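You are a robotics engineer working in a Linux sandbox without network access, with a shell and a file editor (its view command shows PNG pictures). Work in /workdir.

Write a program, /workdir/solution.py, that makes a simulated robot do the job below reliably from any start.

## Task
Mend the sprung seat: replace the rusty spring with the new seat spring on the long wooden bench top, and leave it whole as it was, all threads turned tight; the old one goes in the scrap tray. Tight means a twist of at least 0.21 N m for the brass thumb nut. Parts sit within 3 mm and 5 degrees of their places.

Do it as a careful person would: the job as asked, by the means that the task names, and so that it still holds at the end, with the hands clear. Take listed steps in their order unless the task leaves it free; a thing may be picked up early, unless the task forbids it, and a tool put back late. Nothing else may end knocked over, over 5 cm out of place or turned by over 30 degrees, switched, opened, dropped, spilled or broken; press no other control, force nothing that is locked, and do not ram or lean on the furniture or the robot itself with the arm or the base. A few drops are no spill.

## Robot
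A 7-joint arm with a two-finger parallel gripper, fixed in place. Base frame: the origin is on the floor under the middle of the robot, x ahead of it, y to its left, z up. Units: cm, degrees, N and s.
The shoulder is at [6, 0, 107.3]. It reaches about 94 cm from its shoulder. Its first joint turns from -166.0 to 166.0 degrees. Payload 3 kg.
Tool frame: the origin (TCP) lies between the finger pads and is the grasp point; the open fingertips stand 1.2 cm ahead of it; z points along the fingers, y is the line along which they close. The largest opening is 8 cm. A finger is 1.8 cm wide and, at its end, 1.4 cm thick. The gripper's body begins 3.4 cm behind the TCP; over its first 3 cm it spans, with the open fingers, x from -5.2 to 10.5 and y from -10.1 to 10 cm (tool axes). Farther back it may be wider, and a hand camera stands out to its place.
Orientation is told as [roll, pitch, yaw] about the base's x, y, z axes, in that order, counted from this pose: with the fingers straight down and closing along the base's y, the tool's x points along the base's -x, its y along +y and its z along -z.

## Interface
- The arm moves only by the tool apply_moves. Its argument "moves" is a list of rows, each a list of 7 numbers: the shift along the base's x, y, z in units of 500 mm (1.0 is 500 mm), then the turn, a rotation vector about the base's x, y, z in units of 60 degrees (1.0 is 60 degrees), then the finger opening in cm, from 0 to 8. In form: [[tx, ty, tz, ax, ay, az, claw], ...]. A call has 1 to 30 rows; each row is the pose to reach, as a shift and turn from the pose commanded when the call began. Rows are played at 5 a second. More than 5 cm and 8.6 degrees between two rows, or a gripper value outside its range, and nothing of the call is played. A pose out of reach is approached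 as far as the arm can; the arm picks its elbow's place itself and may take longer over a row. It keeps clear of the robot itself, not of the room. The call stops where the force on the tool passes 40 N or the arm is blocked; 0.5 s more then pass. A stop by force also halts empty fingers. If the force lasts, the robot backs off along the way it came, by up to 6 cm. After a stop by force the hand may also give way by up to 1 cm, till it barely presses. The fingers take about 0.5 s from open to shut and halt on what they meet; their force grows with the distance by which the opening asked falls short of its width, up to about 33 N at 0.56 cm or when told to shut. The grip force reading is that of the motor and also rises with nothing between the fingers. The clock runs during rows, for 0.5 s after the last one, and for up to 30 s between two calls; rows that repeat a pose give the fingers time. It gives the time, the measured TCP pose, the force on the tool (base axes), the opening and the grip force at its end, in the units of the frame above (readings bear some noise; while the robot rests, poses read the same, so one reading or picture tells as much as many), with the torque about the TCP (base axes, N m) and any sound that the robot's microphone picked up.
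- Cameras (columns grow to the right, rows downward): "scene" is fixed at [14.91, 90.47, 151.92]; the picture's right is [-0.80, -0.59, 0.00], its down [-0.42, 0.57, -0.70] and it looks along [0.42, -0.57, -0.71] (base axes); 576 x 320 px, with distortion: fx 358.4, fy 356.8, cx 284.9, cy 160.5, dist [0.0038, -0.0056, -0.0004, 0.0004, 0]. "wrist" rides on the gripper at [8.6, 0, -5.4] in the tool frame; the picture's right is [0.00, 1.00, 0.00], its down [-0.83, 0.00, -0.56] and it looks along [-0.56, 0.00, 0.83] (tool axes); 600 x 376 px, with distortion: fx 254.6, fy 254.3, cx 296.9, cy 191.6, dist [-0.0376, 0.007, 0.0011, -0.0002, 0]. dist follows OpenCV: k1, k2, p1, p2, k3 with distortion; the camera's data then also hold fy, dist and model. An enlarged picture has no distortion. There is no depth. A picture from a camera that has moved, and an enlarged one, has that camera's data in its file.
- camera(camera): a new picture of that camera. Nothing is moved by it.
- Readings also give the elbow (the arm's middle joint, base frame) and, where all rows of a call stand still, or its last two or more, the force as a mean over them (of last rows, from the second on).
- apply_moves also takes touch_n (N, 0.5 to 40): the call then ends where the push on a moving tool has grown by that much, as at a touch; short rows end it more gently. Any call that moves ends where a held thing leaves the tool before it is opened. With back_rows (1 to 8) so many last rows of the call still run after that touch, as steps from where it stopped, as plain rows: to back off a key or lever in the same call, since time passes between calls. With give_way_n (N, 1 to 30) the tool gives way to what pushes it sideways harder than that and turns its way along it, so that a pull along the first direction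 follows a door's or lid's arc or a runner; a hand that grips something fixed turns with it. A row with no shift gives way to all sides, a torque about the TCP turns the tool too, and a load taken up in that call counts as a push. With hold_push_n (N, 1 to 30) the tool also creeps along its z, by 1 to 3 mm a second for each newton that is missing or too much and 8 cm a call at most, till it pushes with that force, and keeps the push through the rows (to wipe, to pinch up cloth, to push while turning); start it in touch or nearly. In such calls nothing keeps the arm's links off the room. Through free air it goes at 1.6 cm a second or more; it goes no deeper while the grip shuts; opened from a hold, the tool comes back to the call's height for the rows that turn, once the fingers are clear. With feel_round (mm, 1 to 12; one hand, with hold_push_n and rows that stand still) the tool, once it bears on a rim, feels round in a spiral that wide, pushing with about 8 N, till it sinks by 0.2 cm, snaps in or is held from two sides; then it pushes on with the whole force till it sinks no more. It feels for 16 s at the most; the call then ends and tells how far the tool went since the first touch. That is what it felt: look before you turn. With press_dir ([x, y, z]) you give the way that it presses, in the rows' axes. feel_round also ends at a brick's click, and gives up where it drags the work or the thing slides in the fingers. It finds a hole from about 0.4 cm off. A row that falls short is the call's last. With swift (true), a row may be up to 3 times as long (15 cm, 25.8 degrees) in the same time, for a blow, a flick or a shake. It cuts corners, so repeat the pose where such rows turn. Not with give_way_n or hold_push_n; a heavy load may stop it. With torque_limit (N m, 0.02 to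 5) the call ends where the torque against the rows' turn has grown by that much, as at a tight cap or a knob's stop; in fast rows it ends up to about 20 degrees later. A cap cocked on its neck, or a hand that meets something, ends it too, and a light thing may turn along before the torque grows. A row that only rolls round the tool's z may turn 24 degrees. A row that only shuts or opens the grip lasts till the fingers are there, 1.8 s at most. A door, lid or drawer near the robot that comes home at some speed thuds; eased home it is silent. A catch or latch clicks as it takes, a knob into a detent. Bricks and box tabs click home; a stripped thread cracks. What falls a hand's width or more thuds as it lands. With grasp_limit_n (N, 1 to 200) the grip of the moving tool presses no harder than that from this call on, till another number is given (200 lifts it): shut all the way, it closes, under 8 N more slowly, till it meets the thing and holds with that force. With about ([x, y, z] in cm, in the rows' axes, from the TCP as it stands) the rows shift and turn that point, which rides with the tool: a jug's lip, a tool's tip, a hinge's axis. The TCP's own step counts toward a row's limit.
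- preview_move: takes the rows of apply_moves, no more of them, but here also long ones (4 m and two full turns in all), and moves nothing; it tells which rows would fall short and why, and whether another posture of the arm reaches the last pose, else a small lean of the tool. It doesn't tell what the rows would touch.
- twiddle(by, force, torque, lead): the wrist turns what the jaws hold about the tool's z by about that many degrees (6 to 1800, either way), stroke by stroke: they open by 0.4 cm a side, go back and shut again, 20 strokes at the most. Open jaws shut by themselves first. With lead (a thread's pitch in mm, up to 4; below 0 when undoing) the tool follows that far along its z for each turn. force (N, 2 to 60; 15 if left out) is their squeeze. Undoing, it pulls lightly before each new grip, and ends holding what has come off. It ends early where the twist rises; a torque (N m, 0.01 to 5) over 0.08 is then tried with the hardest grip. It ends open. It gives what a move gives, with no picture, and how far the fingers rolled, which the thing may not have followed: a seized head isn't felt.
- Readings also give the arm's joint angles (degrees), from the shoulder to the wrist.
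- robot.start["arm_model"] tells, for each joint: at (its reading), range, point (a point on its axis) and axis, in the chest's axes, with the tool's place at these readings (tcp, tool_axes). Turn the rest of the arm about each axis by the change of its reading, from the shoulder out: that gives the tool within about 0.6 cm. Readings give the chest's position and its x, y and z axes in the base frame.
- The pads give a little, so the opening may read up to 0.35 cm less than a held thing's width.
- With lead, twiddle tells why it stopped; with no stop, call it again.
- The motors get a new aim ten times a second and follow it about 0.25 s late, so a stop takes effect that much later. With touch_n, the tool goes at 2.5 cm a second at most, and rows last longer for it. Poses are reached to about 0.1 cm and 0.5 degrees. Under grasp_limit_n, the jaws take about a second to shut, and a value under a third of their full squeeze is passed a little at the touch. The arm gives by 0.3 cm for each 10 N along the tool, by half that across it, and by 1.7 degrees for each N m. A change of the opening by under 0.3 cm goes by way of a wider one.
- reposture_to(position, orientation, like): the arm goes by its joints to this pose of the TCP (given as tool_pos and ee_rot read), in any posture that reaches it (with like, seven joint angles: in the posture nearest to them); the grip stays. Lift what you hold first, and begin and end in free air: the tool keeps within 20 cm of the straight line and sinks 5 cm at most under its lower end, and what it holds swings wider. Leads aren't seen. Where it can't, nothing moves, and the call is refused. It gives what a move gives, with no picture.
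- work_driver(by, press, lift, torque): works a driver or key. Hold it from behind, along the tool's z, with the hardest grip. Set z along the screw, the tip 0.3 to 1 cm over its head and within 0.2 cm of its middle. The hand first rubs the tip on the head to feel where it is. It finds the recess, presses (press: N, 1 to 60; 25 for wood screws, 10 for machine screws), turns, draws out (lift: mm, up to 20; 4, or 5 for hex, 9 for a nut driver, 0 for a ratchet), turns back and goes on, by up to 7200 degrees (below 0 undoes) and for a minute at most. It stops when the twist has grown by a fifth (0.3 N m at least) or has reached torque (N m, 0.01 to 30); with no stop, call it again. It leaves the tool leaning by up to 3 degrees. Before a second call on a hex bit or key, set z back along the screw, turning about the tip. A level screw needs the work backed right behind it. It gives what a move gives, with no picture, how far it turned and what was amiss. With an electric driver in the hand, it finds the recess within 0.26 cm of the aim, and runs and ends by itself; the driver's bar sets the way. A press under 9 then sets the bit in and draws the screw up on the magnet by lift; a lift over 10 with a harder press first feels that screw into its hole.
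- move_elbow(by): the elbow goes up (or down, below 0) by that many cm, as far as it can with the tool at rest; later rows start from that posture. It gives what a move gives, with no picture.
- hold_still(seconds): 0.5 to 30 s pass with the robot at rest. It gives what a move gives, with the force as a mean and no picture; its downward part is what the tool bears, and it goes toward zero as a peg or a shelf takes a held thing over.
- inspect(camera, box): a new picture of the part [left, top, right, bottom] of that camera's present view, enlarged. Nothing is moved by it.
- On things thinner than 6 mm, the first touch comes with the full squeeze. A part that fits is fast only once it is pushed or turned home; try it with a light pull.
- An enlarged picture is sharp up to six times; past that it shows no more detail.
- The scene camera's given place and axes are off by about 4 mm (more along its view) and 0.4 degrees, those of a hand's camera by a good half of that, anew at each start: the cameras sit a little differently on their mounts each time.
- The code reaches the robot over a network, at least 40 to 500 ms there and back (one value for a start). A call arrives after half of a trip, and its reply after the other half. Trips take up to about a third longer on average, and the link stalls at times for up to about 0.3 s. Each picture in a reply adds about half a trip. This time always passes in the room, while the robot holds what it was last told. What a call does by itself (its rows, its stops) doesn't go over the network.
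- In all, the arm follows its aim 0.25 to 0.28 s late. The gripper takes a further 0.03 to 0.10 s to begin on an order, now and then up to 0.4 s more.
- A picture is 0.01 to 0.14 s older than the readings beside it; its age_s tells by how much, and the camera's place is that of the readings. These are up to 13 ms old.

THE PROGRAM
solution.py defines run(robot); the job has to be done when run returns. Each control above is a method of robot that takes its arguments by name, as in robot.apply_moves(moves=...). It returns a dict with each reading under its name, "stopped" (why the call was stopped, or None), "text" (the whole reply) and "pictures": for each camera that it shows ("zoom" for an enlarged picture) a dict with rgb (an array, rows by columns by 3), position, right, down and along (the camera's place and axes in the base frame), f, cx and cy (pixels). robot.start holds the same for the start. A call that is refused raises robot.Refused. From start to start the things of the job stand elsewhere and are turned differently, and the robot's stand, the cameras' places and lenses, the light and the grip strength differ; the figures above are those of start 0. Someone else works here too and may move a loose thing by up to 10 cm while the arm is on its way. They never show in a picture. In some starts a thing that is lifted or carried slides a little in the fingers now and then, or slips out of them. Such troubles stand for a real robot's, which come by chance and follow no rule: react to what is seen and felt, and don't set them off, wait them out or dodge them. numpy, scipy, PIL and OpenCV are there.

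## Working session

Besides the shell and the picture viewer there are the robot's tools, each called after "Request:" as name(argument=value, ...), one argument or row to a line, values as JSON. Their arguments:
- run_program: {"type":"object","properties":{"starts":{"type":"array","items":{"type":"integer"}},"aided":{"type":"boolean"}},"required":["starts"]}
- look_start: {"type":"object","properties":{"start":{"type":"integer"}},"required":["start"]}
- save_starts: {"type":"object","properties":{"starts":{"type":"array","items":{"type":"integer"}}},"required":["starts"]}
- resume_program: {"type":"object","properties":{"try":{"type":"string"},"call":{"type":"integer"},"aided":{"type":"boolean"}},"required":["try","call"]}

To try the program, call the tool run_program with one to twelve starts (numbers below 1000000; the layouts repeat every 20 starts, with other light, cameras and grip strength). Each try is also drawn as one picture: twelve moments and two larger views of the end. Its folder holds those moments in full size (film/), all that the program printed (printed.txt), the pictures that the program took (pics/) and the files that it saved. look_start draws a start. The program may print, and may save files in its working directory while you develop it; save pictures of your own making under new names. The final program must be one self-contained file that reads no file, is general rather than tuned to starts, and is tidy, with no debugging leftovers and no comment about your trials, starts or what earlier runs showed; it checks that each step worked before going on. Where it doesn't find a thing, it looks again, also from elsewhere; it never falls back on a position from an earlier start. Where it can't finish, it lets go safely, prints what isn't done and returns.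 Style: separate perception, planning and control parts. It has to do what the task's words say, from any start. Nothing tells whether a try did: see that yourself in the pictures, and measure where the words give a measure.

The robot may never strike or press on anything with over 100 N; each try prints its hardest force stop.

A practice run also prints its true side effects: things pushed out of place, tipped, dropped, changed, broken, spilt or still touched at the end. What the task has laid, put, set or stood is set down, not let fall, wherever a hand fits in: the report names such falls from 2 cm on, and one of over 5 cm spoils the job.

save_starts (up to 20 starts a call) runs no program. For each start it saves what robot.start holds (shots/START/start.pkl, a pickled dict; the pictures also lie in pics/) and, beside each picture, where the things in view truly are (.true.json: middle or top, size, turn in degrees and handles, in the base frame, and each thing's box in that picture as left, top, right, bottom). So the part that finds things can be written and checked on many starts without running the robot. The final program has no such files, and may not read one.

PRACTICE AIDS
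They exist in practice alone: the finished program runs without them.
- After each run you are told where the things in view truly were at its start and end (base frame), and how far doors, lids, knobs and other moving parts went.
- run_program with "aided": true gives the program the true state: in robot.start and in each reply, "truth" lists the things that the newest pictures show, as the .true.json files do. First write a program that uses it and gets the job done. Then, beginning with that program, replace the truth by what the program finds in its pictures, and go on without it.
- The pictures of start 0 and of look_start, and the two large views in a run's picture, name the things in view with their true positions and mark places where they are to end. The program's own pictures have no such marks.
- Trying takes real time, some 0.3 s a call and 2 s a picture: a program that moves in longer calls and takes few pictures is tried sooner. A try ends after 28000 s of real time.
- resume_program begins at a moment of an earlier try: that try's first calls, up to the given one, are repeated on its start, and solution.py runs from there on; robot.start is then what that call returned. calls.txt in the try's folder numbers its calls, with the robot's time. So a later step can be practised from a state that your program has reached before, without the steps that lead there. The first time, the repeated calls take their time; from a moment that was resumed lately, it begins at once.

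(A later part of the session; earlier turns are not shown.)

```bash
cd /workdir; ls; wc -l src/*.py; cat build.sh; cat src/a_geometry.py src/b_parts.py src/c_view.py
```

```text
__pycache__
build.sh
dev.py
devsrc
ed.py
geo.py
lab.py
lg.sh
mont.py
pics
runs
shots
show.sh
solution.py
src
src_old
start0
t1.py
t10.py
t11.py
t12.py
t13.py
t14.py
t15.py
t16.py
t17.py
t18.py
t19.py
t2.py
t20.py
t21.py
t22.py
t23.py
t24.py
t25.py
t3.py
t4.py
t5.py
t6.py
t7.py
t8.py
t9.py
tmp
  111 src/a_geometry.py
  196 src/b_parts.py
  159 src/c_view.py
  207 src/d_find.py
  185 src/e_plan.py
  119 src/f_arm.py
  160 src/g_look.py
  334 src/h_job.py
 1471 total
#!/bin/bash
cd /workdir; cat src/*.py > solution.py; [ "$1" = final ] || cat devsrc/wrap.py >> solution.py; python -m py_compile solution.py && wc -l solution.py
"""Mend the sprung seat: nuts off, bar off, spring exchanged, bar on, nuts tight.

Lengths are in cm, angles in degrees, forces in N and twists in N m, all in the base frame.
"""
from contextlib import suppress
from copy import copy
from dataclasses import dataclass, replace
from itertools import combinations, product
from typing import Callable

import cv2
import numpy as np
from scipy import ndimage
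from scipy.optimize import least_squares
from scipy.spatial.transform import Rotation

# ======================================================================================
# Geometry
# ======================================================================================

X, Y, Z = np.eye(3)


class Failure(Exception):
    """The job can't be finished."""


class Mishap(Failure):
    """A step went wrong, and may be tried again."""


def unit(v):
    return v / np.maximum(np.linalg.norm(v, axis=-1, keepdims=True), 1e-9)


def turn(rotvec):
    return Rotation.from_rotvec(rotvec, degrees=True).as_matrix()


def rotvec(matrix):
    return Rotation.from_matrix(matrix).as_rotvec(degrees=True)


def angle(a, b):
    return float(np.degrees(np.arccos(np.clip(unit(a) @ unit(b), -1, 1))))


def swing(a, b):
    """The shortest turn that takes direction a to direction b."""
    axis = np.cross(a, b)
    if np.linalg.norm(axis) < 1e-6:
        axis = np.cross(a, X if abs(a[0]) < 0.9 else Y)
    return turn(unit(axis) * angle(a, b))


def heading(v):
    return float(np.degrees(np.arctan2(v[1], v[0])))


def wrap(degrees, about=0.0, period=360.0):
    return (degrees - about + period / 2) % period - period / 2 + about


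def flat(v):
    return np.array([v[0], v[1], 0.0])


def at_height(p, z):
    return np.array([p[0], p[1], z])


def spacing(a, b):
    """Horizontal distance."""
    return float(np.hypot(a[0] - b[0], a[1] - b[1]))


class Pose:
    """A place and an orientation. Calling it takes points from its frame to the outer one."""

    def __init__(self, p=(0, 0, 0), R=np.eye(3)):
        self.p, self.R = np.array(p, float), np.array(R, float)

    def __call__(self, points):
        return np.asarray(points, float) @ self.R.T + self.p

    def __matmul__(self, inner):
        return Pose(self(inner.p), self.R @ inner.R)

    def inverse(self):
        return Pose(-self.p @ self.R, self.R.T)

    def shifted(self, shift):
        return Pose(self.p + shift, self.R)

    def nudged(self, step, axes=np.eye(3)):
        """Shifted by step[:3] and turned about its origin by step[3:], both along the given axes."""
        return Pose(self.p + axes @ step[:3], turn(axes @ step[3:]) @ self.R)

    @property
    def axis(self):
        return self.R[:, 2]

    @property
    def tilt(self):
        return angle(self.axis, Z)

    @property
    def yaw(self):
        return heading(self.R[:, 0])


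# ======================================================================================
# The parts: their sizes and colours, and the edges that each shows to an eye.
# A part's origin is the middle of its foot (the seat's: of its board's top), z is its axis,
# and x runs along the bar.
# ======================================================================================

STUD_X = 8.5            # the studs, from the middle of the seat
STUD_TOP = 7.15         # heights over the seat's board
BAR_LEVEL = 5.0
NUT_LEVEL = 5.5
BOSS_TOP = 1.2
BOARD_LEVEL = 5.6       # the board's top over the bench
THREAD_PITCH = 0.125
THREAD_LENGTH = 0.75    # a loose nut rests on its stud this far over the bar
TRAY_FLOOR = 0.4

# Ranges of redness, blueness and lightness, as log ratios against the bench's wood.
ANY = (-9, 9)
WOOD = ((-0.135, 0.09), (-0.24, 0.3), ANY)
STEEL = ((-9, -0.125), (0.15, 9), ANY)
BLACK = ((-9, -0.125), (0.15, 9), (-9, 0.25))
RUST = ((0.045, 0.25), (0.05, 9), (-9, -0.1))
UNLIKE_CUSHION = ((-9, 0.13), ANY, ANY)
BRASS = ((-0.3, 0.5), (-9, -0.3), ANY)
YELLOW = ((-0.3, 0.15), (-9, -0.18), ANY)


def circle(radius, z, count=32):
    """Points and outward normals of a circle round the z axis."""
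    a = (np.arange(count) + 0.5) * 2 * np.pi / count
    normals = np.stack([np.cos(a), np.sin(a), 0 * a], 1)
    return normals * radius + Z * z, normals


def rounded_box(half_x, half_y, radius, z, step=0.7):
    """Points and outward normals of a rectangle with round corners."""
    a, b = half_x - radius, half_y - radius
    sides = [((half_x, y), (1, 0)) for y in np.arange(step / 2, b, step)]
    sides += [((x, half_y), (0, 1)) for x in np.arange(step / 2, a, step)]
    sides += [((a + radius * np.cos(t), b + radius * np.sin(t)), (np.cos(t), np.sin(t)))
              for t in np.linspace(0, np.pi / 2, int(1.5 * radius / step) + 2)[1:-1]]
    quarter = np.array(sides, float)
    whole = np.concatenate([quarter * s for s in ((1, 1), (-1, 1), (-1, -1), (1, -1))])
    points, normals = np.pad(whole, ((0, 0), (0, 0), (0, 1))).transpose(1, 0, 2)
    return points + Z * z, normals


def cylinder(radius, bottom, top, x=0.0):
    return np.concatenate([circle(radius, z, 16)[0] for z in (bottom, top)]) + X * x


def slab(half_x, half_y, radius, bottom, top):
    corner = cylinder(radius, bottom, top)
    return corner + np.sign(corner) * (half_x - radius, half_y - radius, 0)


def lattice(xs, ys, zs):
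    return np.array([(x, y, z) for x in xs for y in ys for z in zs], float)


def rim(outline, eye=None, near=True):
    """An outline as an edge (points, tangents): whole, or its side near to or far from the eye."""
    points, normals = outline
    keep = slice(None)
    if eye is not None:
        facing = np.sum(unit(eye - points) * normals, 1)
        keep = facing > 0.05 if near else facing < -0.02
    return points[keep], np.cross(Z, normals[keep])


def flanks(radius, heights, eye):
    """The two lines along which a cylinder's side meets the background."""
    toward, away = unit(flat(eye)), max(np.linalg.norm(flat(eye)), 1.05 * radius)
    along, across = radius ** 2 / away, radius * np.sqrt(1 - (radius / away) ** 2)
    points = np.array([toward * along + np.cross(Z, toward) * across * s + Z * z
                       for s in (-1, 1) for z in heights])
    return points, np.tile(Z, (len(points), 1))


def joined(*edges):
    return tuple(np.concatenate(column) for column in zip(*edges))


def placed(edges, offset, eye):
    points, tangents = edges(eye - offset)
    return points + offset, tangents


def nut_edges(eye):
    face, back = (1.8, 0.4) if eye[2] > 1.1 else (0.4, 1.8)
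    return joined(rim(circle(1.5, face, 40)), rim(circle(0.44, 1.8 if face > back else 0.0, 20)),
                  rim(circle(1.53, back, 40), eye), flanks(1.58, (0.7, 1.1, 1.5), eye))


def wire_ring(z, eye, outer, near):
    """The outer or inner contour of a spring's end ring, on the side near to or far from the eye."""
    points, normals = circle(1.5, z, 48)
    tangents, sight = np.cross(Z, normals), unit(eye - points)
    outward = unit(np.cross(tangents, sight)) * np.sign(eye[2] - z)
    facing = np.sum(sight * normals, 1)
    keep = (facing > -0.1 if outer else facing > -0.3) if near else facing < 0.1
    return (points + outward * (0.32 if outer else -0.32))[keep], tangents[keep]


def spring_edges(eye):
    face, back = (4.66, 0.34) if eye[2] > 2.5 else (0.34, 4.66)
    return joined(wire_ring(face, eye, outer=True, near=False), wire_ring(face, eye, outer=False, near=True),
                  wire_ring(back, eye, outer=True, near=True), flanks(1.82, np.linspace(0.7, 4.3, 10), eye))


def bar_outline(eye):
    return joined(rim(rounded_box(11.8, 2.18, 0.05, 0.5, 0.5), eye, near=False),
                  rim(rounded_box(11.8, 2.18, 0.05, 0.0, 0.5), eye),
                  rim(circle(1.23, 3.2)), rim(circle(1.66, 3.1), eye, near=False))


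def bar_edges(eye):
    holes = [placed(lambda _: rim(circle(0.46, 0.5, 16)), X * x, eye) for x in (-STUD_X, STUD_X)]
    return joined(bar_outline(eye), *holes)


def board_edges(eye):
    return joined(rim(rounded_box(15, 10, 4.25, 0.0), eye, near=False),
                  rim(rounded_box(15, 10, 4.25, -0.85), eye))


def whole_seat_edges(eye):
    nuts = [placed(nut_edges, np.array([x, 0, NUT_LEVEL]), eye) for x in (-STUD_X, STUD_X)]
    return joined(board_edges(eye), placed(bar_outline, Z * BAR_LEVEL, eye), *nuts)


def tray_edges(eye):
    return joined(rim(rounded_box(6.48, 5.48, 1.0, 2.5), eye, near=False), rim(rounded_box(6.28, 5.28, 0.8, 2.5), eye),
                  rim(rounded_box(6.42, 5.42, 1.0, 0.0, 1.4), eye))


@dataclass(frozen=True, eq=False)
class Kind:
    name: str
    colour: tuple
    edges: Callable
    body: np.ndarray        # corner points of the convex shape that has the colour
    blocks: tuple = ()      # the convex blocks that it is built of, where the body isn't all
    period: int = 0         # the turn about z after which it looks the same; 0 if it is round
    width: float = 0.0      # between the pads
    grip: float = 0.0       # the TCP's height over its foot
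    blur: float = 0.2       # how far off the camera may place it in the hand
    framed: float = 1.0     # the share of its outline at which another colour begins

    @property
    def middle(self):
        return self.body.mean(0)

    @property
    def solids(self):
        return self.blocks or (self.body,)

    @property
    def bulk(self):
        """Points that fill the box round its body."""
        return lattice(*(np.linspace(low, high, int((high - low) / 1.2) + 2)
                         for low, high in zip(self.body.min(0), self.body.max(0))))

    def depth(self, attitude):
        """How far it reaches under its origin."""
        return -min((block @ attitude.T)[:, 2].min() for block in self.solids)


BOARD = slab(15, 10, 4.25, -0.85, 0)
PLATE = lattice((-11.8, -4, 4, 11.8), (-2.2, 2.2), (0, 0.5))
TRAY_WALLS = [lattice((-6.5, 6.5), (5.2 * s, 5.5 * s), (0, 2.5)) for s in (-1, 1)] + \
             [lattice((6.2 * s, 6.5 * s), (-5.5, 5.5), (0, 2.5)) for s in (-1, 1)]
SEAT_POSTS = [cylinder(radius, 0, top, x) for radius, top in ((1.85, BAR_LEVEL), (0.4, STUD_TOP))
              for x in (-STUD_X, STUD_X)]

NUT = Kind("brass thumb nut", BRASS, nut_edges, cylinder(1.57, 0, 1.8), width=3.15, grip=1.5, blur=0.5)
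NEW_SPRING = Kind("new seat spring", STEEL, spring_edges, cylinder(1.85, 0, 5), width=3.65, grip=4.3, blur=0.5)
RUSTY_SPRING = replace(NEW_SPRING, name="rusty spring", colour=RUST)
BAR = Kind("mounting bar", BLACK, bar_edges, PLATE, (PLATE, cylinder(1.65, 0, 3.2)), 180, width=3.3, grip=2.1)
TRAY = Kind("scrap tray", YELLOW, tray_edges, slab(6.5, 5.5, 1.0, 0, 2.5),
            (slab(6.5, 5.5, 1.0, 0, TRAY_FLOOR), *TRAY_WALLS), 180)
SEAT = Kind("sprung seat", UNLIKE_CUSHION, board_edges, BOARD,
            (BOARD, slab(16.5, 11.5, 5.5, -BOARD_LEVEL, -0.9), cylinder(1.0, 0, BOSS_TOP), *SEAT_POSTS), 180,
            framed=0.7)


@dataclass(eq=False)
class Thing:
    kind: Kind
    pose: Pose

    @property
    def middle(self):
        return self.pose(self.kind.middle)


# ======================================================================================
# Perception
# ======================================================================================

def camera_pose(picture):
    axes = np.stack([picture[k] for k in ("right", "down", "along")], 1)
    return Pose(picture["position"], Rotation.from_matrix(axes).as_matrix())


class View:
    """One picture of the hand camera, with its camera model."""

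    def __init__(self, picture, tool, opening, mount, wood=None):
        self.picture, self.tool = picture, tool
        self.rgb = cv2.GaussianBlur(picture["rgb"].astype(np.float32), (0, 0), 0.7)
        red, green, blue = np.log(self.rgb + 4).transpose(2, 0, 1)
        self.tint = np.stack([red - green, blue - green, green], -1)
        self.wood = np.median(self.tint[::4, ::4], (0, 1)) if wood is None else wood
        self.camera = tool @ mount
        self.clear = np.ones(self.rgb.shape[:2], np.float32)
        for piece in finger_pieces(opening):
            self.hide(tool(piece))

    def hide(self, points):
        """Leaves out the part of the picture that a convex block covers."""
        cv2.fillConvexPoly(self.clear, cv2.convexHull(self.project(points).round().astype(np.int32)), 0)

    def without(self, blocks):
        view = copy(self)
        view.clear = self.clear.copy()
        for block in blocks:
            view.hide(block)
        return view

    def mask(self, colour):
        """How much each pixel has a colour, from 0 to 1."""
        low, high = np.array(colour).T + self.wood
        depth = np.minimum(self.tint - low, high - self.tint) / (0.05, 0.1, 0.3)
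        return np.clip(depth + 0.5, 0, 1).prod(-1).astype(np.float32)

    def rays(self, pixels):
        """The directions in which pixels look."""
        lens = self.picture
        matrix = np.array([[lens["f"], 0, lens["cx"]], [0, lens.get("fy", lens["f"]), lens["cy"]], [0, 0, 1]])
        plane = cv2.undistortPoints(pixels[:, None], matrix, np.array(lens.get("dist", np.zeros(5))))[:, 0]
        return np.pad(plane, ((0, 0), (0, 1)), constant_values=1) @ self.camera.R.T

    def project(self, points):
        """Pixel coordinates of points; those far outside the view land far outside the picture."""
        v = (np.asarray(points, float) - self.camera.p) @ self.camera.R
        depth = np.maximum(v[..., 2], 1e-3)
        x, y = np.clip(v[..., 0] / depth, -2, 2), np.clip(v[..., 1] / depth, -2, 2)
        k1, k2, p1, p2, k3 = self.picture.get("dist", np.zeros(5))
        r2 = np.minimum(x * x + y * y, 2.5)
        gain = 1 + r2 * (k1 + r2 * (k2 + r2 * k3))
        u = x * gain + 2 * p1 * x * y + p2 * (r2 + 2 * x * x)
        w = y * gain + p1 * (r2 + 2 * y * y) + 2 * p2 * x * y
        f = self.picture["f"]
        return np.stack([self.picture["cx"] + f * u, self.picture["cy"] + self.picture.get("fy", f) * w], -1)

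    def sample(self, image, pixels):
        """Values of a picture-sized image at pixel coordinates, zero outside."""
        grid = pixels.reshape(-1, 2).astype(np.float32)
        rows = np.pad(grid, ((0, -len(grid) % 1000 or 1000 * (len(grid) == 0)), (0, 0))).reshape(-1, 1000, 2)
        values = cv2.remap(image, rows, None, cv2.INTER_LINEAR)
        return values.reshape(-1, *image.shape[2:])[:len(grid)].reshape(*pixels.shape[:-1], *image.shape[2:])

    def sees(self, pixels):
        """Whether pixels lie in the picture and beside the fingers."""
        return self.sample(self.clear, pixels) > 0.99

    def trace(self, edges, pose, span):
        """Looks across each of a model's edges, up to span pixels, for an edge in the picture.

        Gives the model's points that are in view, their normals in the picture, the pixels
        found and a weight from 0 to 1 for each.
        """
        points, tangents = edges(pose.inverse()(self.camera.p))
        pixels = self.project(pose(points))
        along = unit(self.project(pose(points + 0.02 * tangents)) - pixels)
        normals = along[:, ::-1] * (1, -1)
        steps = np.arange(-span - 1.5, span + 1.51, 0.5)
        lines = pixels[:, None] + steps[None, :, None] * normals[:, None]
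        seen = self.sees(lines[:, [0, len(steps) // 2, -1]]).all(1)
        points, normals, along, pixels, lines = (a[seen] for a in (points, normals, along, pixels, lines))
        profile = sum(self.sample(self.rgb, lines + s * along[:, None]) for s in (-1, 0, 1)) / 3
        slope = np.linalg.norm(profile[:, 4:] - profile[:, :-4], axis=2)
        contrast = slope / (profile[:, 2:-2].mean(2) + 25)
        inner = slope[:, 1:-1]
        peaks = (inner >= slope[:, :-2]) & (inner > slope[:, 2:])
        merit = peaks * np.tanh(contrast[:, 1:-1] / 0.35) * np.exp(-0.5 * (steps[3:-3] / span) ** 2)
        best, row = merit.argmax(1), np.arange(len(points))
        before, at, after = (slope[row, best + k] for k in range(3))
        offset = steps[3:-3][best] + 0.25 * (before - after) / np.minimum(before - 2 * at + after, -1e-6)
        weight = peaks[row, best] * np.clip((contrast[row, best + 1] - 0.05) / 0.2, 0, 1)
        return points, normals, pixels + np.clip(offset, -span, span)[:, None] * normals, weight

    def misses(self, traced, pose):
        """How far, in weighted pixels, each traced edge lies from the model at a pose."""
        points, normals, found, weight = traced
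        return np.sum((self.project(pose(points)) - found) * normals, 1) * weight

    def support(self, edges, pose, within=1.2):
        """The share of a model's edges in view that the picture bears out, and their number.

        Edges count by how well they fix the model in the direction in which it is worst fixed.
        """
        points, normals, found, weight = self.trace(edges, pose, 2 * within)
        hits = weight * (np.abs(np.sum((self.project(pose(points)) - found) * normals, 1)) < within)
        say = (normals @ circle(1, 0, 24)[1][:12, :2].T) ** 2
        return float(np.min((hits @ say + 5 * hits.sum() / max(len(hits), 1)) / (say.sum(0) + 5))), len(points)


def robust(misses, scale):
    """Residuals whose squares level off for outliers."""
    return misses / np.sqrt(1 + (misses / scale) ** 2) / 0.5


def fit_pose(views, edges, pose, freedom, axes=np.eye(3), spans=(6, 4, 2.5, 1.5)):
    """Moves a model onto the edges in the pictures. freedom: how far each of six ways may go."""
    freedom, step = np.array(freedom, float), np.zeros(6)
    for span in spans:
        traced = [view.trace(edges, pose.nudged(step * freedom, axes), span) for view in views]

        def residuals(s):
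            moved = pose.nudged(s * freedom, axes)
            return np.concatenate([s] + [robust(v.misses(t, moved), span / 2.5) for v, t in zip(views, traced)])
        step = least_squares(residuals, step, max_nfev=8).x
    return pose.nudged(step * freedom, axes)


def fit_mount(views, mount, edges, pose, spans=(7, 5, 3, 2, 1.5, 1.5)):
    """Finds how the hand camera truly sits on its mount, with the pose of a level model."""
    freedom = np.array([0.25] * 3 + [0.3] * 3 + [2, 2, 2, 0, 0, 5])
    step = np.zeros(12)

    def apply(s):
        for view in views:
            view.camera = view.tool @ mount.nudged(s[:6] * freedom[:6])
        return pose.nudged(s[6:] * freedom[6:])
    for span in spans:
        moved = apply(step)
        traced = [view.trace(edges, moved, span) for view in views]

        def residuals(s):
            moved = apply(s)
            return np.concatenate([s] + [robust(v.misses(t, moved), span / 2.5) for v, t in zip(views, traced)])
        step = least_squares(residuals, step, max_nfev=8).x
    return mount.nudged(step[:6] * freedom[:6]), apply(step)


def finger_pieces(opening):
    """Corner points, in the tool frame, of the convex pieces of the fingers that the camera sees."""
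    sections = ((1.25, 0.95, 0.0, 1.5), (-1.3, 1.0, 0.0, 1.6), (-4.5, 1.9, 1.6, 5.2))
    rings = [lattice((-half, half), (opening / 2 + inner, opening / 2 + outer), (z,))
             for z, half, inner, outer in sections]
    return [np.concatenate(pair) * (1, side, 1) for side in (-1, 1) for pair in zip(rings, rings[1:])]
```

```bash
cd /workdir; cat src/d_find.py
```

```text
def outline_match(view, mask, kind, attitude, spots):
    """For a thing at each of many spots: how far its colour ends at its outline, up to 1."""
    body = kind.body @ attitude.T
    sight = unit(spots + body.mean(0) - view.camera.p)
    across = unit(np.cross(sight, view.camera.R[:, 1]))[:, None]
    up = np.cross(sight[:, None], across)
    a = np.linspace(0, 2 * np.pi, 20, endpoint=False)[None, :, None]
    corners = spots[:, None] + body[np.argmax((np.cos(a) * across + np.sin(a) * up) @ body.T, 2)]
    normals = np.cos(a + np.pi / 20) * across + np.sin(a + np.pi / 20) * up
    sides = np.roll(corners, -1, 1) - corners
    lengths = np.linalg.norm(np.cross(sides, sight[:, None]), axis=2)
    margin = 0.3 + 0.01 * np.ptp(kind.body[:, 0])
    contrast, seen = 0, 0
    for share in (1 / 6, 1 / 2, 5 / 6):
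        inner, outer = (view.project(corners + share * sides + m * normals) for m in (-margin, margin))
        weight = lengths * view.sees(inner) * view.sees(outer)
        contrast = contrast + np.sum(weight * (view.sample(mask, inner) - view.sample(mask, outer)), 1)
        seen = seen + weight.sum(1)
    return contrast / np.maximum(seen, 0.7 * 3 * lengths.sum(1))


def backing(views, edges, pose):
    """The share of a model's edges that the pictures bear out."""
    shares, counts = np.array([view.support(edges, pose) for view in views]).T
    return float(shares @ counts / max(counts.sum(), 0.4 * len(edges(Z * 30)[0])))


def likeness(views, kind, pose):
    """How well the pictures show a thing at a pose, by colour and by edges, up to 1."""
    colour = [outline_match(view, view.mask(kind.colour), kind, pose.R, pose.p[None])[0] for view in views]
    return float(np.sqrt(max(0, *colour) / kind.framed * backing(views, kind.edges, pose)))


def refine(views, kind, pose, spans=(6, 4, 2.5, 1.5)):
    """Fits a thing that stands or lies on a level surface."""
    yaw = 8 if kind.period or 45 < pose.tilt < 135 else 0
    return fit_pose(views, kind.edges, pose, (0.6, 0.6, 0, 0, 0, yaw), spans=spans)


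def snap(view, kind, pose):
    """Moves a big thing that is placed to a centimetre or so onto the edges in a picture."""
    steps = np.arange(-1.5, 1.6, 0.125)
    shifts, best = lattice(steps, steps, (0,)), []
    for yaw in np.arange(-4, 4.1, 1):
        turned = Pose(pose.p, turn(Z * yaw) @ pose.R)
        match = edge_match(view, kind.edges, turned, shifts)
        best.append((match.max(), turned.shifted(shifts[match.argmax()])))
    return max(best, key=lambda entry: entry[0])[1]


def attitudes(kind, fallen):
    """The ways in which a thing may rest."""
    if kind.period:
        return [turn(Z * yaw) for yaw in np.arange(0, kind.period, 5)]
    return [np.eye(3)] + [turn(Z * yaw) @ turn(Y * 90) for yaw in range(0, 180, 20) if fallen]


def search(view, kind, ground, near, radius, fallen=False):
    """Poses, the likeliest first, at which a picture may show a thing resting on the ground."""
    mask, size = view.mask(kind.colour), np.ptp(kind.body[:, 0])
    steps = np.arange(-radius, radius, 0.35 + 0.02 * size)
    cells = np.stack(np.meshgrid(steps, steps, [0.0]), -1).reshape(-1, 3)
    cells = cells[np.linalg.norm(cells, axis=1) < radius] + flat(near)
    cells[:, 2] = ground(cells)
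    probes = kind.body[::len(kind.body) // 10] - kind.middle
    probes -= 0.5 * unit(probes)
    found = []
    for attitude in attitudes(kind, fallen):
        spots = cells - flat(attitude @ kind.middle) + Z * kind.depth(attitude)
        inside = view.project(spots[:, None] + (probes + kind.middle) @ attitude.T)
        spots = spots[view.sample(mask, inside).mean(1) > 0.35]
        if len(spots):
            match = outline_match(view, mask, kind, attitude, spots)
            found += [(match[i], Pose(spots[i], attitude)) for i in np.argsort(-match)[:40] if match[i] > 0.25]
    poses = []
    for _, pose in sorted(found, key=lambda entry: -entry[0]):
        alike = [other for other in poses if spacing(pose(kind.middle), other(kind.middle)) < 2.0]
        if len(poses) < 8 and all(angle(pose.axis, other.axis) > 30 for other in alike):
            poses.append(pose)
    return [refine([view], kind, snap(view, kind, pose) if kind.period else pose) for pose in poses]


def spot_seat(view):
    """The whole seat, from two brass nuts at the studs' distance with the cushion round them."""
    _, _, stats, centres = cv2.connectedComponentsWithStats((view.mask(BRASS) > 0.5).astype(np.uint8))
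    blobs = [i for i in np.argsort(-stats[:, cv2.CC_STAT_AREA])[:25] if i and stats[i, cv2.CC_STAT_AREA] > 20]
    if len(blobs) < 2:
        return None
    board, guesses = view.mask(SEAT.colour), []
    for a, b in combinations([ray / -ray[2] for ray in view.rays(centres[blobs]) if ray[2] < -0.2], 2):
        depth = 2 * STUD_X / np.linalg.norm(a - b)
        pose = Pose(view.camera.p + depth * (a + b) / 2 - Z * (NUT_LEVEL + 1), turn(Z * heading(a - b)))
        if 10 < depth < 70:
            guesses.append((outline_match(view, board, SEAT, pose.R, pose.p[None])[0], pose))
    for match, pose in sorted(guesses, key=lambda entry: -entry[0])[:3]:
        pose = fit_pose([view], whole_seat_edges, pose, (1, 1, 1, 0, 0, 3))
        if match > 0.2 and backing([view], whole_seat_edges, pose) > 0.5:
            return pose
    return None


def edge_match(view, edges, pose, shifts):
    """For a model at each of many shifts: how strong the picture's edges are along its own."""
    points, tangents = edges(pose.inverse()(view.camera.p))
    along = unit(view.project(pose(points + 0.02 * tangents)) - view.project(pose(points)))
    pixels, across = view.project(pose(points) + shifts[:, None]), 1.5 * along[:, ::-1] * (1, -1)
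    a, b = view.sample(view.rgb, pixels + across), view.sample(view.rgb, pixels - across)
    contrast = np.linalg.norm(a - b, axis=2) / ((a + b).mean(2) / 2 + 25)
    seen = view.sees(pixels + across) & view.sees(pixels - across)
    return np.sum(np.tanh(contrast / 0.35) * seen, 1) / np.maximum(seen.sum(1), 0.6 * len(points))


def see_in_hand(view, kind, expected, tilts=()):
    """A held thing's pose in the tool frame and how well the picture backs it.

    It can only move between the pads. At each of the tilts it is also sought well away from
    where it was; a slide straight down counts as the likeliest.
    """
    tool, before = view.tool, view.tool @ expected

    def oddness(shifts, degrees):
        return 0.1 * np.linalg.norm(shifts * (1, 1, 0), axis=-1) + 0.1 * np.maximum(shifts[..., 2], 0) + degrees / 120
    shifts = lattice(np.arange(-1.6, 1.7, 0.1), (0,), np.arange(-1.0, 2.3, 0.1)) @ tool.R.T
    seeds = [before]
    for degrees in tilts:
        pose = tool @ Pose(R=turn(Y * degrees)) @ expected
        match = edge_match(view, kind.edges, pose, shifts) - oddness(shifts, 0) / 2
        seeds += [pose.shifted(shifts[np.argmax(match)])]
    freedom = (0.4, 0.05, 0.4, 0.5, 3, 3 if kind.period else 0.5)
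    fits = [fit_pose([view], kind.edges, seed, freedom, tool.R, (5, 3, 2, 2)) for seed in seeds]
    shares = np.array([view.support(kind.edges, fit, 1.6)[0] for fit in fits])
    odd = [oddness(fit(Z * kind.grip) - before(Z * kind.grip), angle(fit.axis, before.axis)) for fit in fits]
    best = np.argmax(shares - odd)
    return tool.inverse() @ fits[best], float(shares[best])


def slide(view, kind, first, last):
    """The move between two sightings in the hand: straight down, if that explains them."""
    middle, up = first(kind.middle), Z @ view.tool.R
    sight = unit(middle - view.tool.inverse()(view.camera.p))
    across = up - sight * (up @ sight)
    drop = Pose(up * (across @ (last(kind.middle) - middle)) / (across @ across + 0.02))
    if np.linalg.norm(last(kind.body) - drop(first(kind.body)), axis=1).max() < kind.blur:
        return drop
    return last @ first.inverse()


class Terrain:
    """The height of whatever stands round the seat, on a grid."""

    CELL, SPAN = 0.5, 70
    LEVELS = (30, 22, 16, 12, 9, 7, 5.5, 4, 3, 2, 1, 0)

    def __init__(self, centre, bench):
        steps = np.arange(-self.SPAN, self.SPAN, self.CELL)
        self.bench = bench
        self.cells = np.stack(np.meshgrid(steps, steps, [0.0], indexing="ij"), -1)[:, :, 0] + at_height(centre, bench)
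        self.clutter = np.full(self.cells.shape[:2], float(self.LEVELS[0]), np.float32)
        self.seen = np.zeros(self.clutter.shape, bool)

    def carve(self, view):
        """Wherever the camera sees bare wood, the space in front of it is empty."""
        around = cv2.medianBlur(view.rgb.astype(np.uint8), 21).astype(np.float32)
        plain = np.abs(view.rgb - around).max(2) < 0.17 * around.max(2) + 3
        wood = cv2.erode((view.mask(WOOD) > 0.5) * plain * view.clear, np.ones((5, 5)))
        _, labels, stats, _ = cv2.connectedComponentsWithStats(wood.astype(np.uint8))
        wood *= stats[labels, cv2.CC_STAT_AREA] > 0.03 * wood.size
        for level in self.LEVELS:
            pixels = view.project(self.cells + Z * level)
            self.clutter[(view.sample(wood, pixels) > 0.5) & (self.clutter > level)] = level
        self.seen |= view.sees(pixels)

    def index(self, points):
        steps = np.rint((np.asarray(points)[..., :2] - self.cells[0, 0, :2]) / self.CELL)
        return np.clip(steps, 0, len(self.cells) - 1).astype(np.int32)

    def stamp(self, thing):
        """A thing's heights over the bench."""
        heights = np.zeros_like(self.clutter)
        for points in sorted(map(thing.pose, thing.kind.solids), key=lambda block: block[:, 2].max()):
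            cv2.fillConvexPoly(heights, cv2.convexHull(self.index(points)[:, ::-1].copy()),
                               points[:, 2].max() - self.bench)
        return heights

    def explain(self, thing):
        """Takes a known thing out of the clutter."""
        self.clutter[ndimage.distance_transform_edt(self.stamp(thing) <= 0) < 2.0 / self.CELL] = 0

    def heaps(self):
        """The clutter's heights; where its top wasn't seen, it is taken to rise steeply."""
        inside = cv2.distanceTransform(np.uint8(self.clutter * self.seen > 0), cv2.DIST_L2, 3) * self.CELL
        return np.minimum(self.clutter * self.seen, 2 + 4 * inside)

    def ground(self, things, margin=0.0, clutter=True):
        """A function that gives the height under points, with everything widened by a margin."""
        heights = np.max([self.heaps() * clutter] + [self.stamp(thing) for thing in things], 0)
        size = 2 * int(round(margin / self.CELL)) + 1
        heights = self.bench + cv2.dilate(heights, cv2.getStructuringElement(cv2.MORPH_ELLIPSE, (size, size)))
        return lambda points: heights[tuple(np.moveaxis(self.index(points), -1, 0))]

    def room(self, things):
        """A function that gives how far points lie from anything but bare bench."""
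        bare = np.max([self.clutter] + [self.stamp(thing) for thing in things], 0) <= 0
        distances = ndimage.distance_transform_edt(bare) * self.CELL
        return lambda points: distances[tuple(np.moveaxis(self.index(points), -1, 0))]
```

```bash
cd /workdir; cat src/e_plan.py src/f_arm.py
```

```text
# ======================================================================================
# Planning
# ======================================================================================

SHOULDER = np.array([6.0, 0.0, 107.3])
ARM_FOLDED, ARM_LENGTH = 20.5, 71.0  # from the shoulder to the middle of the wrist
WRIST_BACK, WRIST_ASIDE = 20.7, 8.8  # from the TCP to the middle of the wrist
NEAREST = 24.0                      # the TCP keeps this far from the shoulder's column
ROLL_RANGE = (-100.0, 190.0)        # the tool's yaw, counted from the arm's bearing
FINGERS_DOWN = np.diag([-1.0, 1.0, -1.0])
APPROACH = 5.0                      # the hand comes in and draws back this far along its fingers
OPEN_BY = 1.8                       # the jaws open this much wider than a thing


def bearing(point):
    return heading(point - SHOULDER)


def stance(tool):
    """A tool pose as x, y, z, its lean about x and y, and its yaw within the wrist's range."""
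    lean = swing(-Z, tool.axis)
    yaw = heading((lean.T @ tool.R @ FINGERS_DOWN)[:, 0])
    return np.array([*tool.p, *rotvec(lean)[:2], wrap(yaw, bearing(tool.p) + np.mean(ROLL_RANGE))])


def tool_pose(values):
    return Pose(values[:3], turn([*values[3:5], 0]) @ turn(Z * values[5]) @ FINGERS_DOWN)


def aimed(place, yaw, lean=0.0):
    """A tool pose with the fingers leaning away from the robot."""
    return tool_pose([*place, *(turn(Z * bearing(place)) @ Y * -lean)[:2], yaw])


def slack(places, axes):
    """How far within the arm's reach tool places and directions lie; below 0 outside it."""
    way = places - SHOULDER
    stretch = np.hypot(np.sum(way * axes, -1) - WRIST_BACK, np.linalg.norm(np.cross(way, axes), axis=-1) - WRIST_ASIDE)
    return np.min([ARM_LENGTH - stretch, stretch - ARM_FOLDED, np.linalg.norm(way[..., :2], axis=-1) - NEAREST], 0)


def awkwardness(tool):
    """A cost for holding the tool at a pose; infinite where the arm can't."""
    values, spare = stance(tool), slack(tool.p, tool.axis)
    if spare < 0 or not ROLL_RANGE[0] <= values[5] - bearing(tool.p) <= ROLL_RANGE[1]:
        return np.inf
    lean = np.linalg.norm(values[3:5])
    outward = unit(flat(tool.axis)) @ unit(flat(tool.p - SHOULDER))
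    return abs(values[5]) / 45 + lean / 3 * (1.5 - outward / 2) + 2 * max(0.0, 1.5 - spare)


def hand_points(opening):
    """Points on the underside of the hand, in the tool frame."""
    fingers = [lattice((-half, half), (side * (opening / 2 + out),), (z,)) for side in (-1, 1)
               for half, out, z in ((0.9, 0, 1.2), (0.9, 1.4, 1.2), (1.0, 1.7, -1.3), (1.3, 2.6, -2.1), (1.5, 3.5, -2.9))]
    body = [lattice((-half, 0, half), np.linspace(-10.2, 10.2, 14), (z,)) for half, z in ((2.4, -3.4), (3.3, -6.4))]
    boxes = [lattice(xs, (-2.4, 0, 2.4), (z,))
             for xs, z in (((-5.2, -3.8), -3.9), ((5, 7, 9, 10.5), -4.2), ((-5.5, 12), -7))]
    return np.concatenate([*fingers, *body, *boxes, lattice((-4, 4), np.linspace(-10, 10, 7), (-10,))])


def headroom(ground, tool, opening):
    """How far the hand and the wrist stay over the ground, at a pose and on the way in to it."""
    inward = unit(np.cross(tool.axis, np.cross(SHOULDER - tool.p, tool.axis)))
    wrist = tool.p - WRIST_BACK * tool.axis + WRIST_ASIDE * inward + lattice((-6, -2, 2, 6), (-6, -2, 2, 6), (-7,))
    points = np.concatenate([tool(hand_points(opening)), wrist])
    points = points - np.linspace(0, APPROACH, 5)[:, None, None] * tool.axis
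    return float(np.min(points[..., 2] - ground(points)))


def viewpoint(ground, mount, target, distance, side=0.0, lean=0.0):
    """A tool pose from which the camera looks at a target, or None."""
    for farther, more_lean in product((0, 4, 9, 15), (0, 15, -15, 30, -30, -45)):
        R = aimed(target, bearing(target) + side, lean + more_lean).R
        tool = Pose(target - R @ (mount.p + (distance + farther) * mount.axis), R)
        tool = tool.shifted(Z * max(0.0, 3 - headroom(ground, tool, 8)))
        if awkwardness(tool) < np.inf:
            return tool
    return None


def route(ground, start, goal, points, clearance, load=None):
    """Stances from over start to over goal that keep points clear of the ground.

    With a load (its points in the tool frame), the way stays low and over level ground.
    """
    first, last = stance(start), stance(goal)
    share = np.linspace(0, 1, 41)
    line = first + share[:, None] * (last - first)
    turns = np.array([tool_pose(values).R for values in line])
    points = points if load is None else np.concatenate([points, load])
    offsets = np.einsum("nij,mj->nmi", turns, points)
    middle, detours = (first[:2] + last[:2]) / 2, np.arange(-24, 25, 4 if load is not None else 12)
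    best = (np.inf, None)
    for via in middle + lattice(detours, detours, (0,))[:, :2]:
        corners = np.array([first[:2], via, last[:2]])
        marks = np.cumsum([0, *np.linalg.norm(np.diff(corners, axis=0), axis=1) + 1e-6])
        way, path = share * marks[-1], line.copy()
        path[:, 0], path[:, 1] = (np.interp(way, marks, column) for column in corners.T)
        under = ground(path[:, None, :3] + offsets)
        need = np.max(under - offsets[..., 2], 1) + clearance
        heights = np.max(need - 1.5 * np.maximum(np.abs(way[:, None] - way) - 1.2, 0), 1)
        path[:, 2] = np.maximum(heights, line[:, 2]) if load is None else heights
        cost = marks[-1] + np.abs(np.diff([first[2], *path[:, 2], last[2]])).sum()
        if load is not None:
            under = under[:, -len(load):]
            drop = path[:, 2] + offsets[:, -len(load):, 2].min(1) - under.min(1)
            cost += marks[-1] * np.mean(0.5 * drop + 3 * (np.ptp(under, axis=1) > 0.6))
        cost += 100 * max(0, -slack(path[:, :3], turns[:, :, 2]).min())
        if cost < best[0]:
            best = (cost, path)
    return best[1]


def grips(thing, ground):
    """Ways to grip a thing, the best first: the tool's pose and the thing's pose in the tool frame."""
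    kind, ways = thing.kind, []
    poses = [thing.pose]
    if kind.body is NEW_SPRING.body and thing.pose.tilt > 45:
        poses.append(thing.pose @ Pose(2 * kind.middle, turn(X * 180)))
    for pose in poses:
        tipped = 20 < pose.tilt < 160
        if kind.period:
            closings = [pose.R[:, 0], -pose.R[:, 0], pose.R[:, 1], -pose.R[:, 1]]
        elif tipped:
            closings = [unit(np.cross(Z, pose.axis)) * s for s in (-1, 1)]
        else:
            closings = [unit(np.cross(pose.axis, turn(Z * yaw) @ X)) for yaw in range(0, 360, 10)]
        for (rank, closing), lean, back in product(enumerate(closings), range(-48, 49, 6), (0, 0.3, 0.6)):
            along = turn(closing * lean) @ unit(closing * closing[2] - Z)
            place = pose(Z * (kind.grip - 0.6 * tipped)) - back * along
            tool = Pose(place, np.stack([np.cross(closing, along), closing, along], 1))
            cost = awkwardness(tool) + angle(-along, pose.axis) / 2 + 10 * back + (10 if kind.period and rank > 1 else 0)
            if cost < np.inf:
                room = headroom(ground, tool, kind.width + OPEN_BY)
                if room > 0.2:
                    ways.append((cost - 6 * min(room, 0.3 * kind.grip), tool, tool.inverse() @ pose))
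    return [way[1:] for way in sorted(ways, key=lambda way: way[0])]


def placing(kind, held, goal, ground, now, tip=0.0):
    """The best tool pose that puts a held thing at a goal, or None.

    The thing may be left tipped by up to tip degrees, where it will right itself.
    """
    ways = []
    for spin, tipped in product(range(0, 360, kind.period or 10), (0, tip / 2, -tip / 2, tip, -tip) if tip else (0,)):
        tool = goal @ Pose(R=turn(Z * spin)) @ held.inverse()
        tool = Pose(goal.p, turn(tool.R[:, 1] * tipped)) @ tool.shifted(-goal.p)
        tool = tool.shifted(Z * (kind.depth(tool.R @ held.R) - kind.depth(goal.R)))
        cost = awkwardness(tool) + abs(stance(tool)[5] - stance(now)[5]) / 90 + 3 * abs(tipped)
        if cost < np.inf and headroom(ground, tool, kind.width + OPEN_BY) > 0.05:
            ways.append((cost, tool))
    return min(ways, key=lambda way: way[0])[1] if ways else None


def parking_spots(kind, room, bench, now, seat):
    """Poses on the bare bench, the best first: roomy, in easy reach and near."""
    steps = np.arange(-46, 47, 2.0)
    cells = lattice(steps, steps, (0,)) + at_height(seat.p, bench)
    away = np.linalg.norm((cells - SHOULDER)[:, :2], axis=1)
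    costs = (np.linalg.norm(cells - at_height(now.p, bench), axis=1) + 0.5 * np.linalg.norm(cells - seat.p, axis=1)
             + 3 * np.maximum(38 - away, 0) + 3 * np.maximum(away - 68, 0))
    spots = []
    for yaw in (0, 25, -25, 50, -50, 90) if kind.period else (0,):
        attitude = turn(Z * (seat.yaw + yaw))
        free = room(cells[:, None] + kind.bulk[kind.bulk[:, 2] == 0] @ attitude.T).min(1)
        total = costs + abs(yaw) / 8 - 2.5 * np.minimum(free, 5)
        spots += [(total[i], Pose(cells[i], attitude)) for i in np.flatnonzero(free > 2.5)]
    return [pose for _, pose in sorted(spots, key=lambda spot: spot[0])[:400]]


def parking(kind, held, spots, ground, now):
    """The first of the spots that leaves room to set a thing down and to grip it afresh, with the tool's pose."""
    for spare in (0.5, 0.0):
        for goal in spots:
            fresh = [aimed(goal(Z * kind.grip), goal.yaw + 90 + yaw) for yaw in ((0,) if kind.period else (0, -40, 40))]
            if not spare or all(awkwardness(tool) < 3 and headroom(ground, tool, kind.width + OPEN_BY) > 0.25
                                for tool in fresh):
                tool = placing(kind, held, goal, ground, now, tip=0 if kind.period else 16)
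                if tool is not None:
                    return goal, tool
    raise Mishap("there is no room to set it down")


# ======================================================================================
# Control
# ======================================================================================

BRISK, STEADY, SLOW, CREEP = 3.5, 1.4, 0.5, 0.2     # cm a row
TURN_PACE = 7.5                                     # degrees a row
BRUSH, TOUCH, TUG = 4.0, 6.0, 12.0                  # the forces at which moves stop


class Arm:
    """Moves the tool and the fingers, and notices when a move or a grip goes wrong."""

    def __init__(self, robot):
        self.robot, self.reading = robot, robot.start
        self.aim = self.tool
        self.claw = min(self.opening, 8.0)
        self.gripped = None         # the width of what the fingers hold

    @property
    def tool(self):
        turned = Rotation.from_euler("xyz", self.reading["ee_rot"], degrees=True).as_matrix()
        return Pose(self.reading["tool_pos"], turned @ FINGERS_DOWN)

    @property
    def opening(self):
        return self.reading["opening"]

    @property
    def twist(self):
        return self.reading["ft_torque"][2]

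    def picture(self):
        return self.robot.camera(camera="wrist")["pictures"]["wrist"]

    def play(self, steps, **options):
        """Plays rows given as shifts and turns from the aim. Tells whether they ran to their end."""
        rows = [[*map(float, step / (50, 50, 50, 60, 60, 60)), float(self.claw)] for step in steps]
        self.reading = self.robot.apply_moves(moves=rows, **options)
        self.aim = self.aim.nudged(steps[-1])
        astray = np.linalg.norm(self.tool.p - self.aim.p) > 0.8 or \
            np.linalg.norm(rotvec(self.tool.R @ self.aim.R.T)) > 4
        ran = not (self.reading["stopped"] or astray)
        if not ran or "hold_push_n" in options:
            self.aim = self.tool
        if "left the tool" in (self.reading["stopped"] or ""):
            self.rest()
        self.check_hold()
        return ran

    def rest(self):
        self.reading = self.robot.hold_still(seconds=1.0)
        self.check_hold()

    def check_hold(self):
        if self.gripped and self.opening < self.gripped - 0.7:
            self.gripped = None
            raise Mishap("it slipped out of the fingers")

    def follow(self, stances, pace, **options):
        """Goes through stances at an even pace. Tells whether it got to the last."""
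        path = np.array([stance(self.aim), *stances])
        legs = np.diff(path, axis=0)
        turns = np.linalg.norm(legs[:, 3:5], axis=1) + np.abs(legs[:, 5])
        marks = np.cumsum([0, *np.maximum(np.linalg.norm(legs[:, :3], axis=1) / pace, turns / TURN_PACE) + 1e-6])
        times = [*np.linspace(0, marks[-1], int(marks[-1]) + 2)[1:], marks[-1]]
        poses = [tool_pose([np.interp(t, marks, column) for column in path.T]) for t in times]
        for first in range(0, len(poses), 23):
            steps = [np.append(pose.p - self.aim.p, rotvec(pose.R @ self.aim.R.T)) for pose in poses[first:first + 23]]
            if not self.play(steps, **options):
                return False
        return True

    def travel(self, stances, pace):
        if not self.follow(stances, pace):
            raise Mishap("the arm didn't get where it was sent")

    def move(self, tool, pace):
        self.travel([stance(tool)], pace)

    def settle(self, tool):
        """Moves to a pose nearby, and takes out the error that is left."""
        self.move(tool, SLOW)
        for _ in range(2):
            error = tool.p - self.tool.p
            if spacing(error, 0 * error) > 0.05:
                self.move(self.aim.shifted(error), SLOW)

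    def feel_to(self, tool, pace, touch=TOUCH):
        """Moves towards a pose till it gets there (True) or, twice running, meets something."""
        while not self.follow([stance(tool)], pace, touch_n=touch):
            met = self.tool.p
            if self.follow([stance(tool)], min(pace, CREEP), touch_n=touch):
                break
            if np.linalg.norm(self.tool.p - met) < 0.25:
                return False
        return True

    def feel_for_hole(self):
        """Presses lightly and circles till what is held sinks."""
        self.play([np.zeros(6)] * 10, hold_push_n=5, feel_round=3, press_dir=[0, 0, -1])

    def roll(self, degrees, place, pace, **options):
        """Turns the upright tool about its own axis, while the TCP goes to a place."""
        whole = np.array([*(place - self.aim.p), 0, 0, degrees])
        count = int(abs(degrees) / pace) + 1
        return self.play([whole * min(row / count, 1) for row in range(1, count + 2)], **options)

    def open(self, opening):
        self.gripped, self.claw = None, opening
        self.play([np.zeros(6)])

    def grip(self, width):
        self.claw = 0.0
        self.play([np.zeros(6)] * 2)
        if abs(self.opening - width) > 0.45:
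            raise Mishap(f"the fingers shut to {self.opening:.1f} cm, not to {width:.1f} cm")
        self.gripped = self.opening
```

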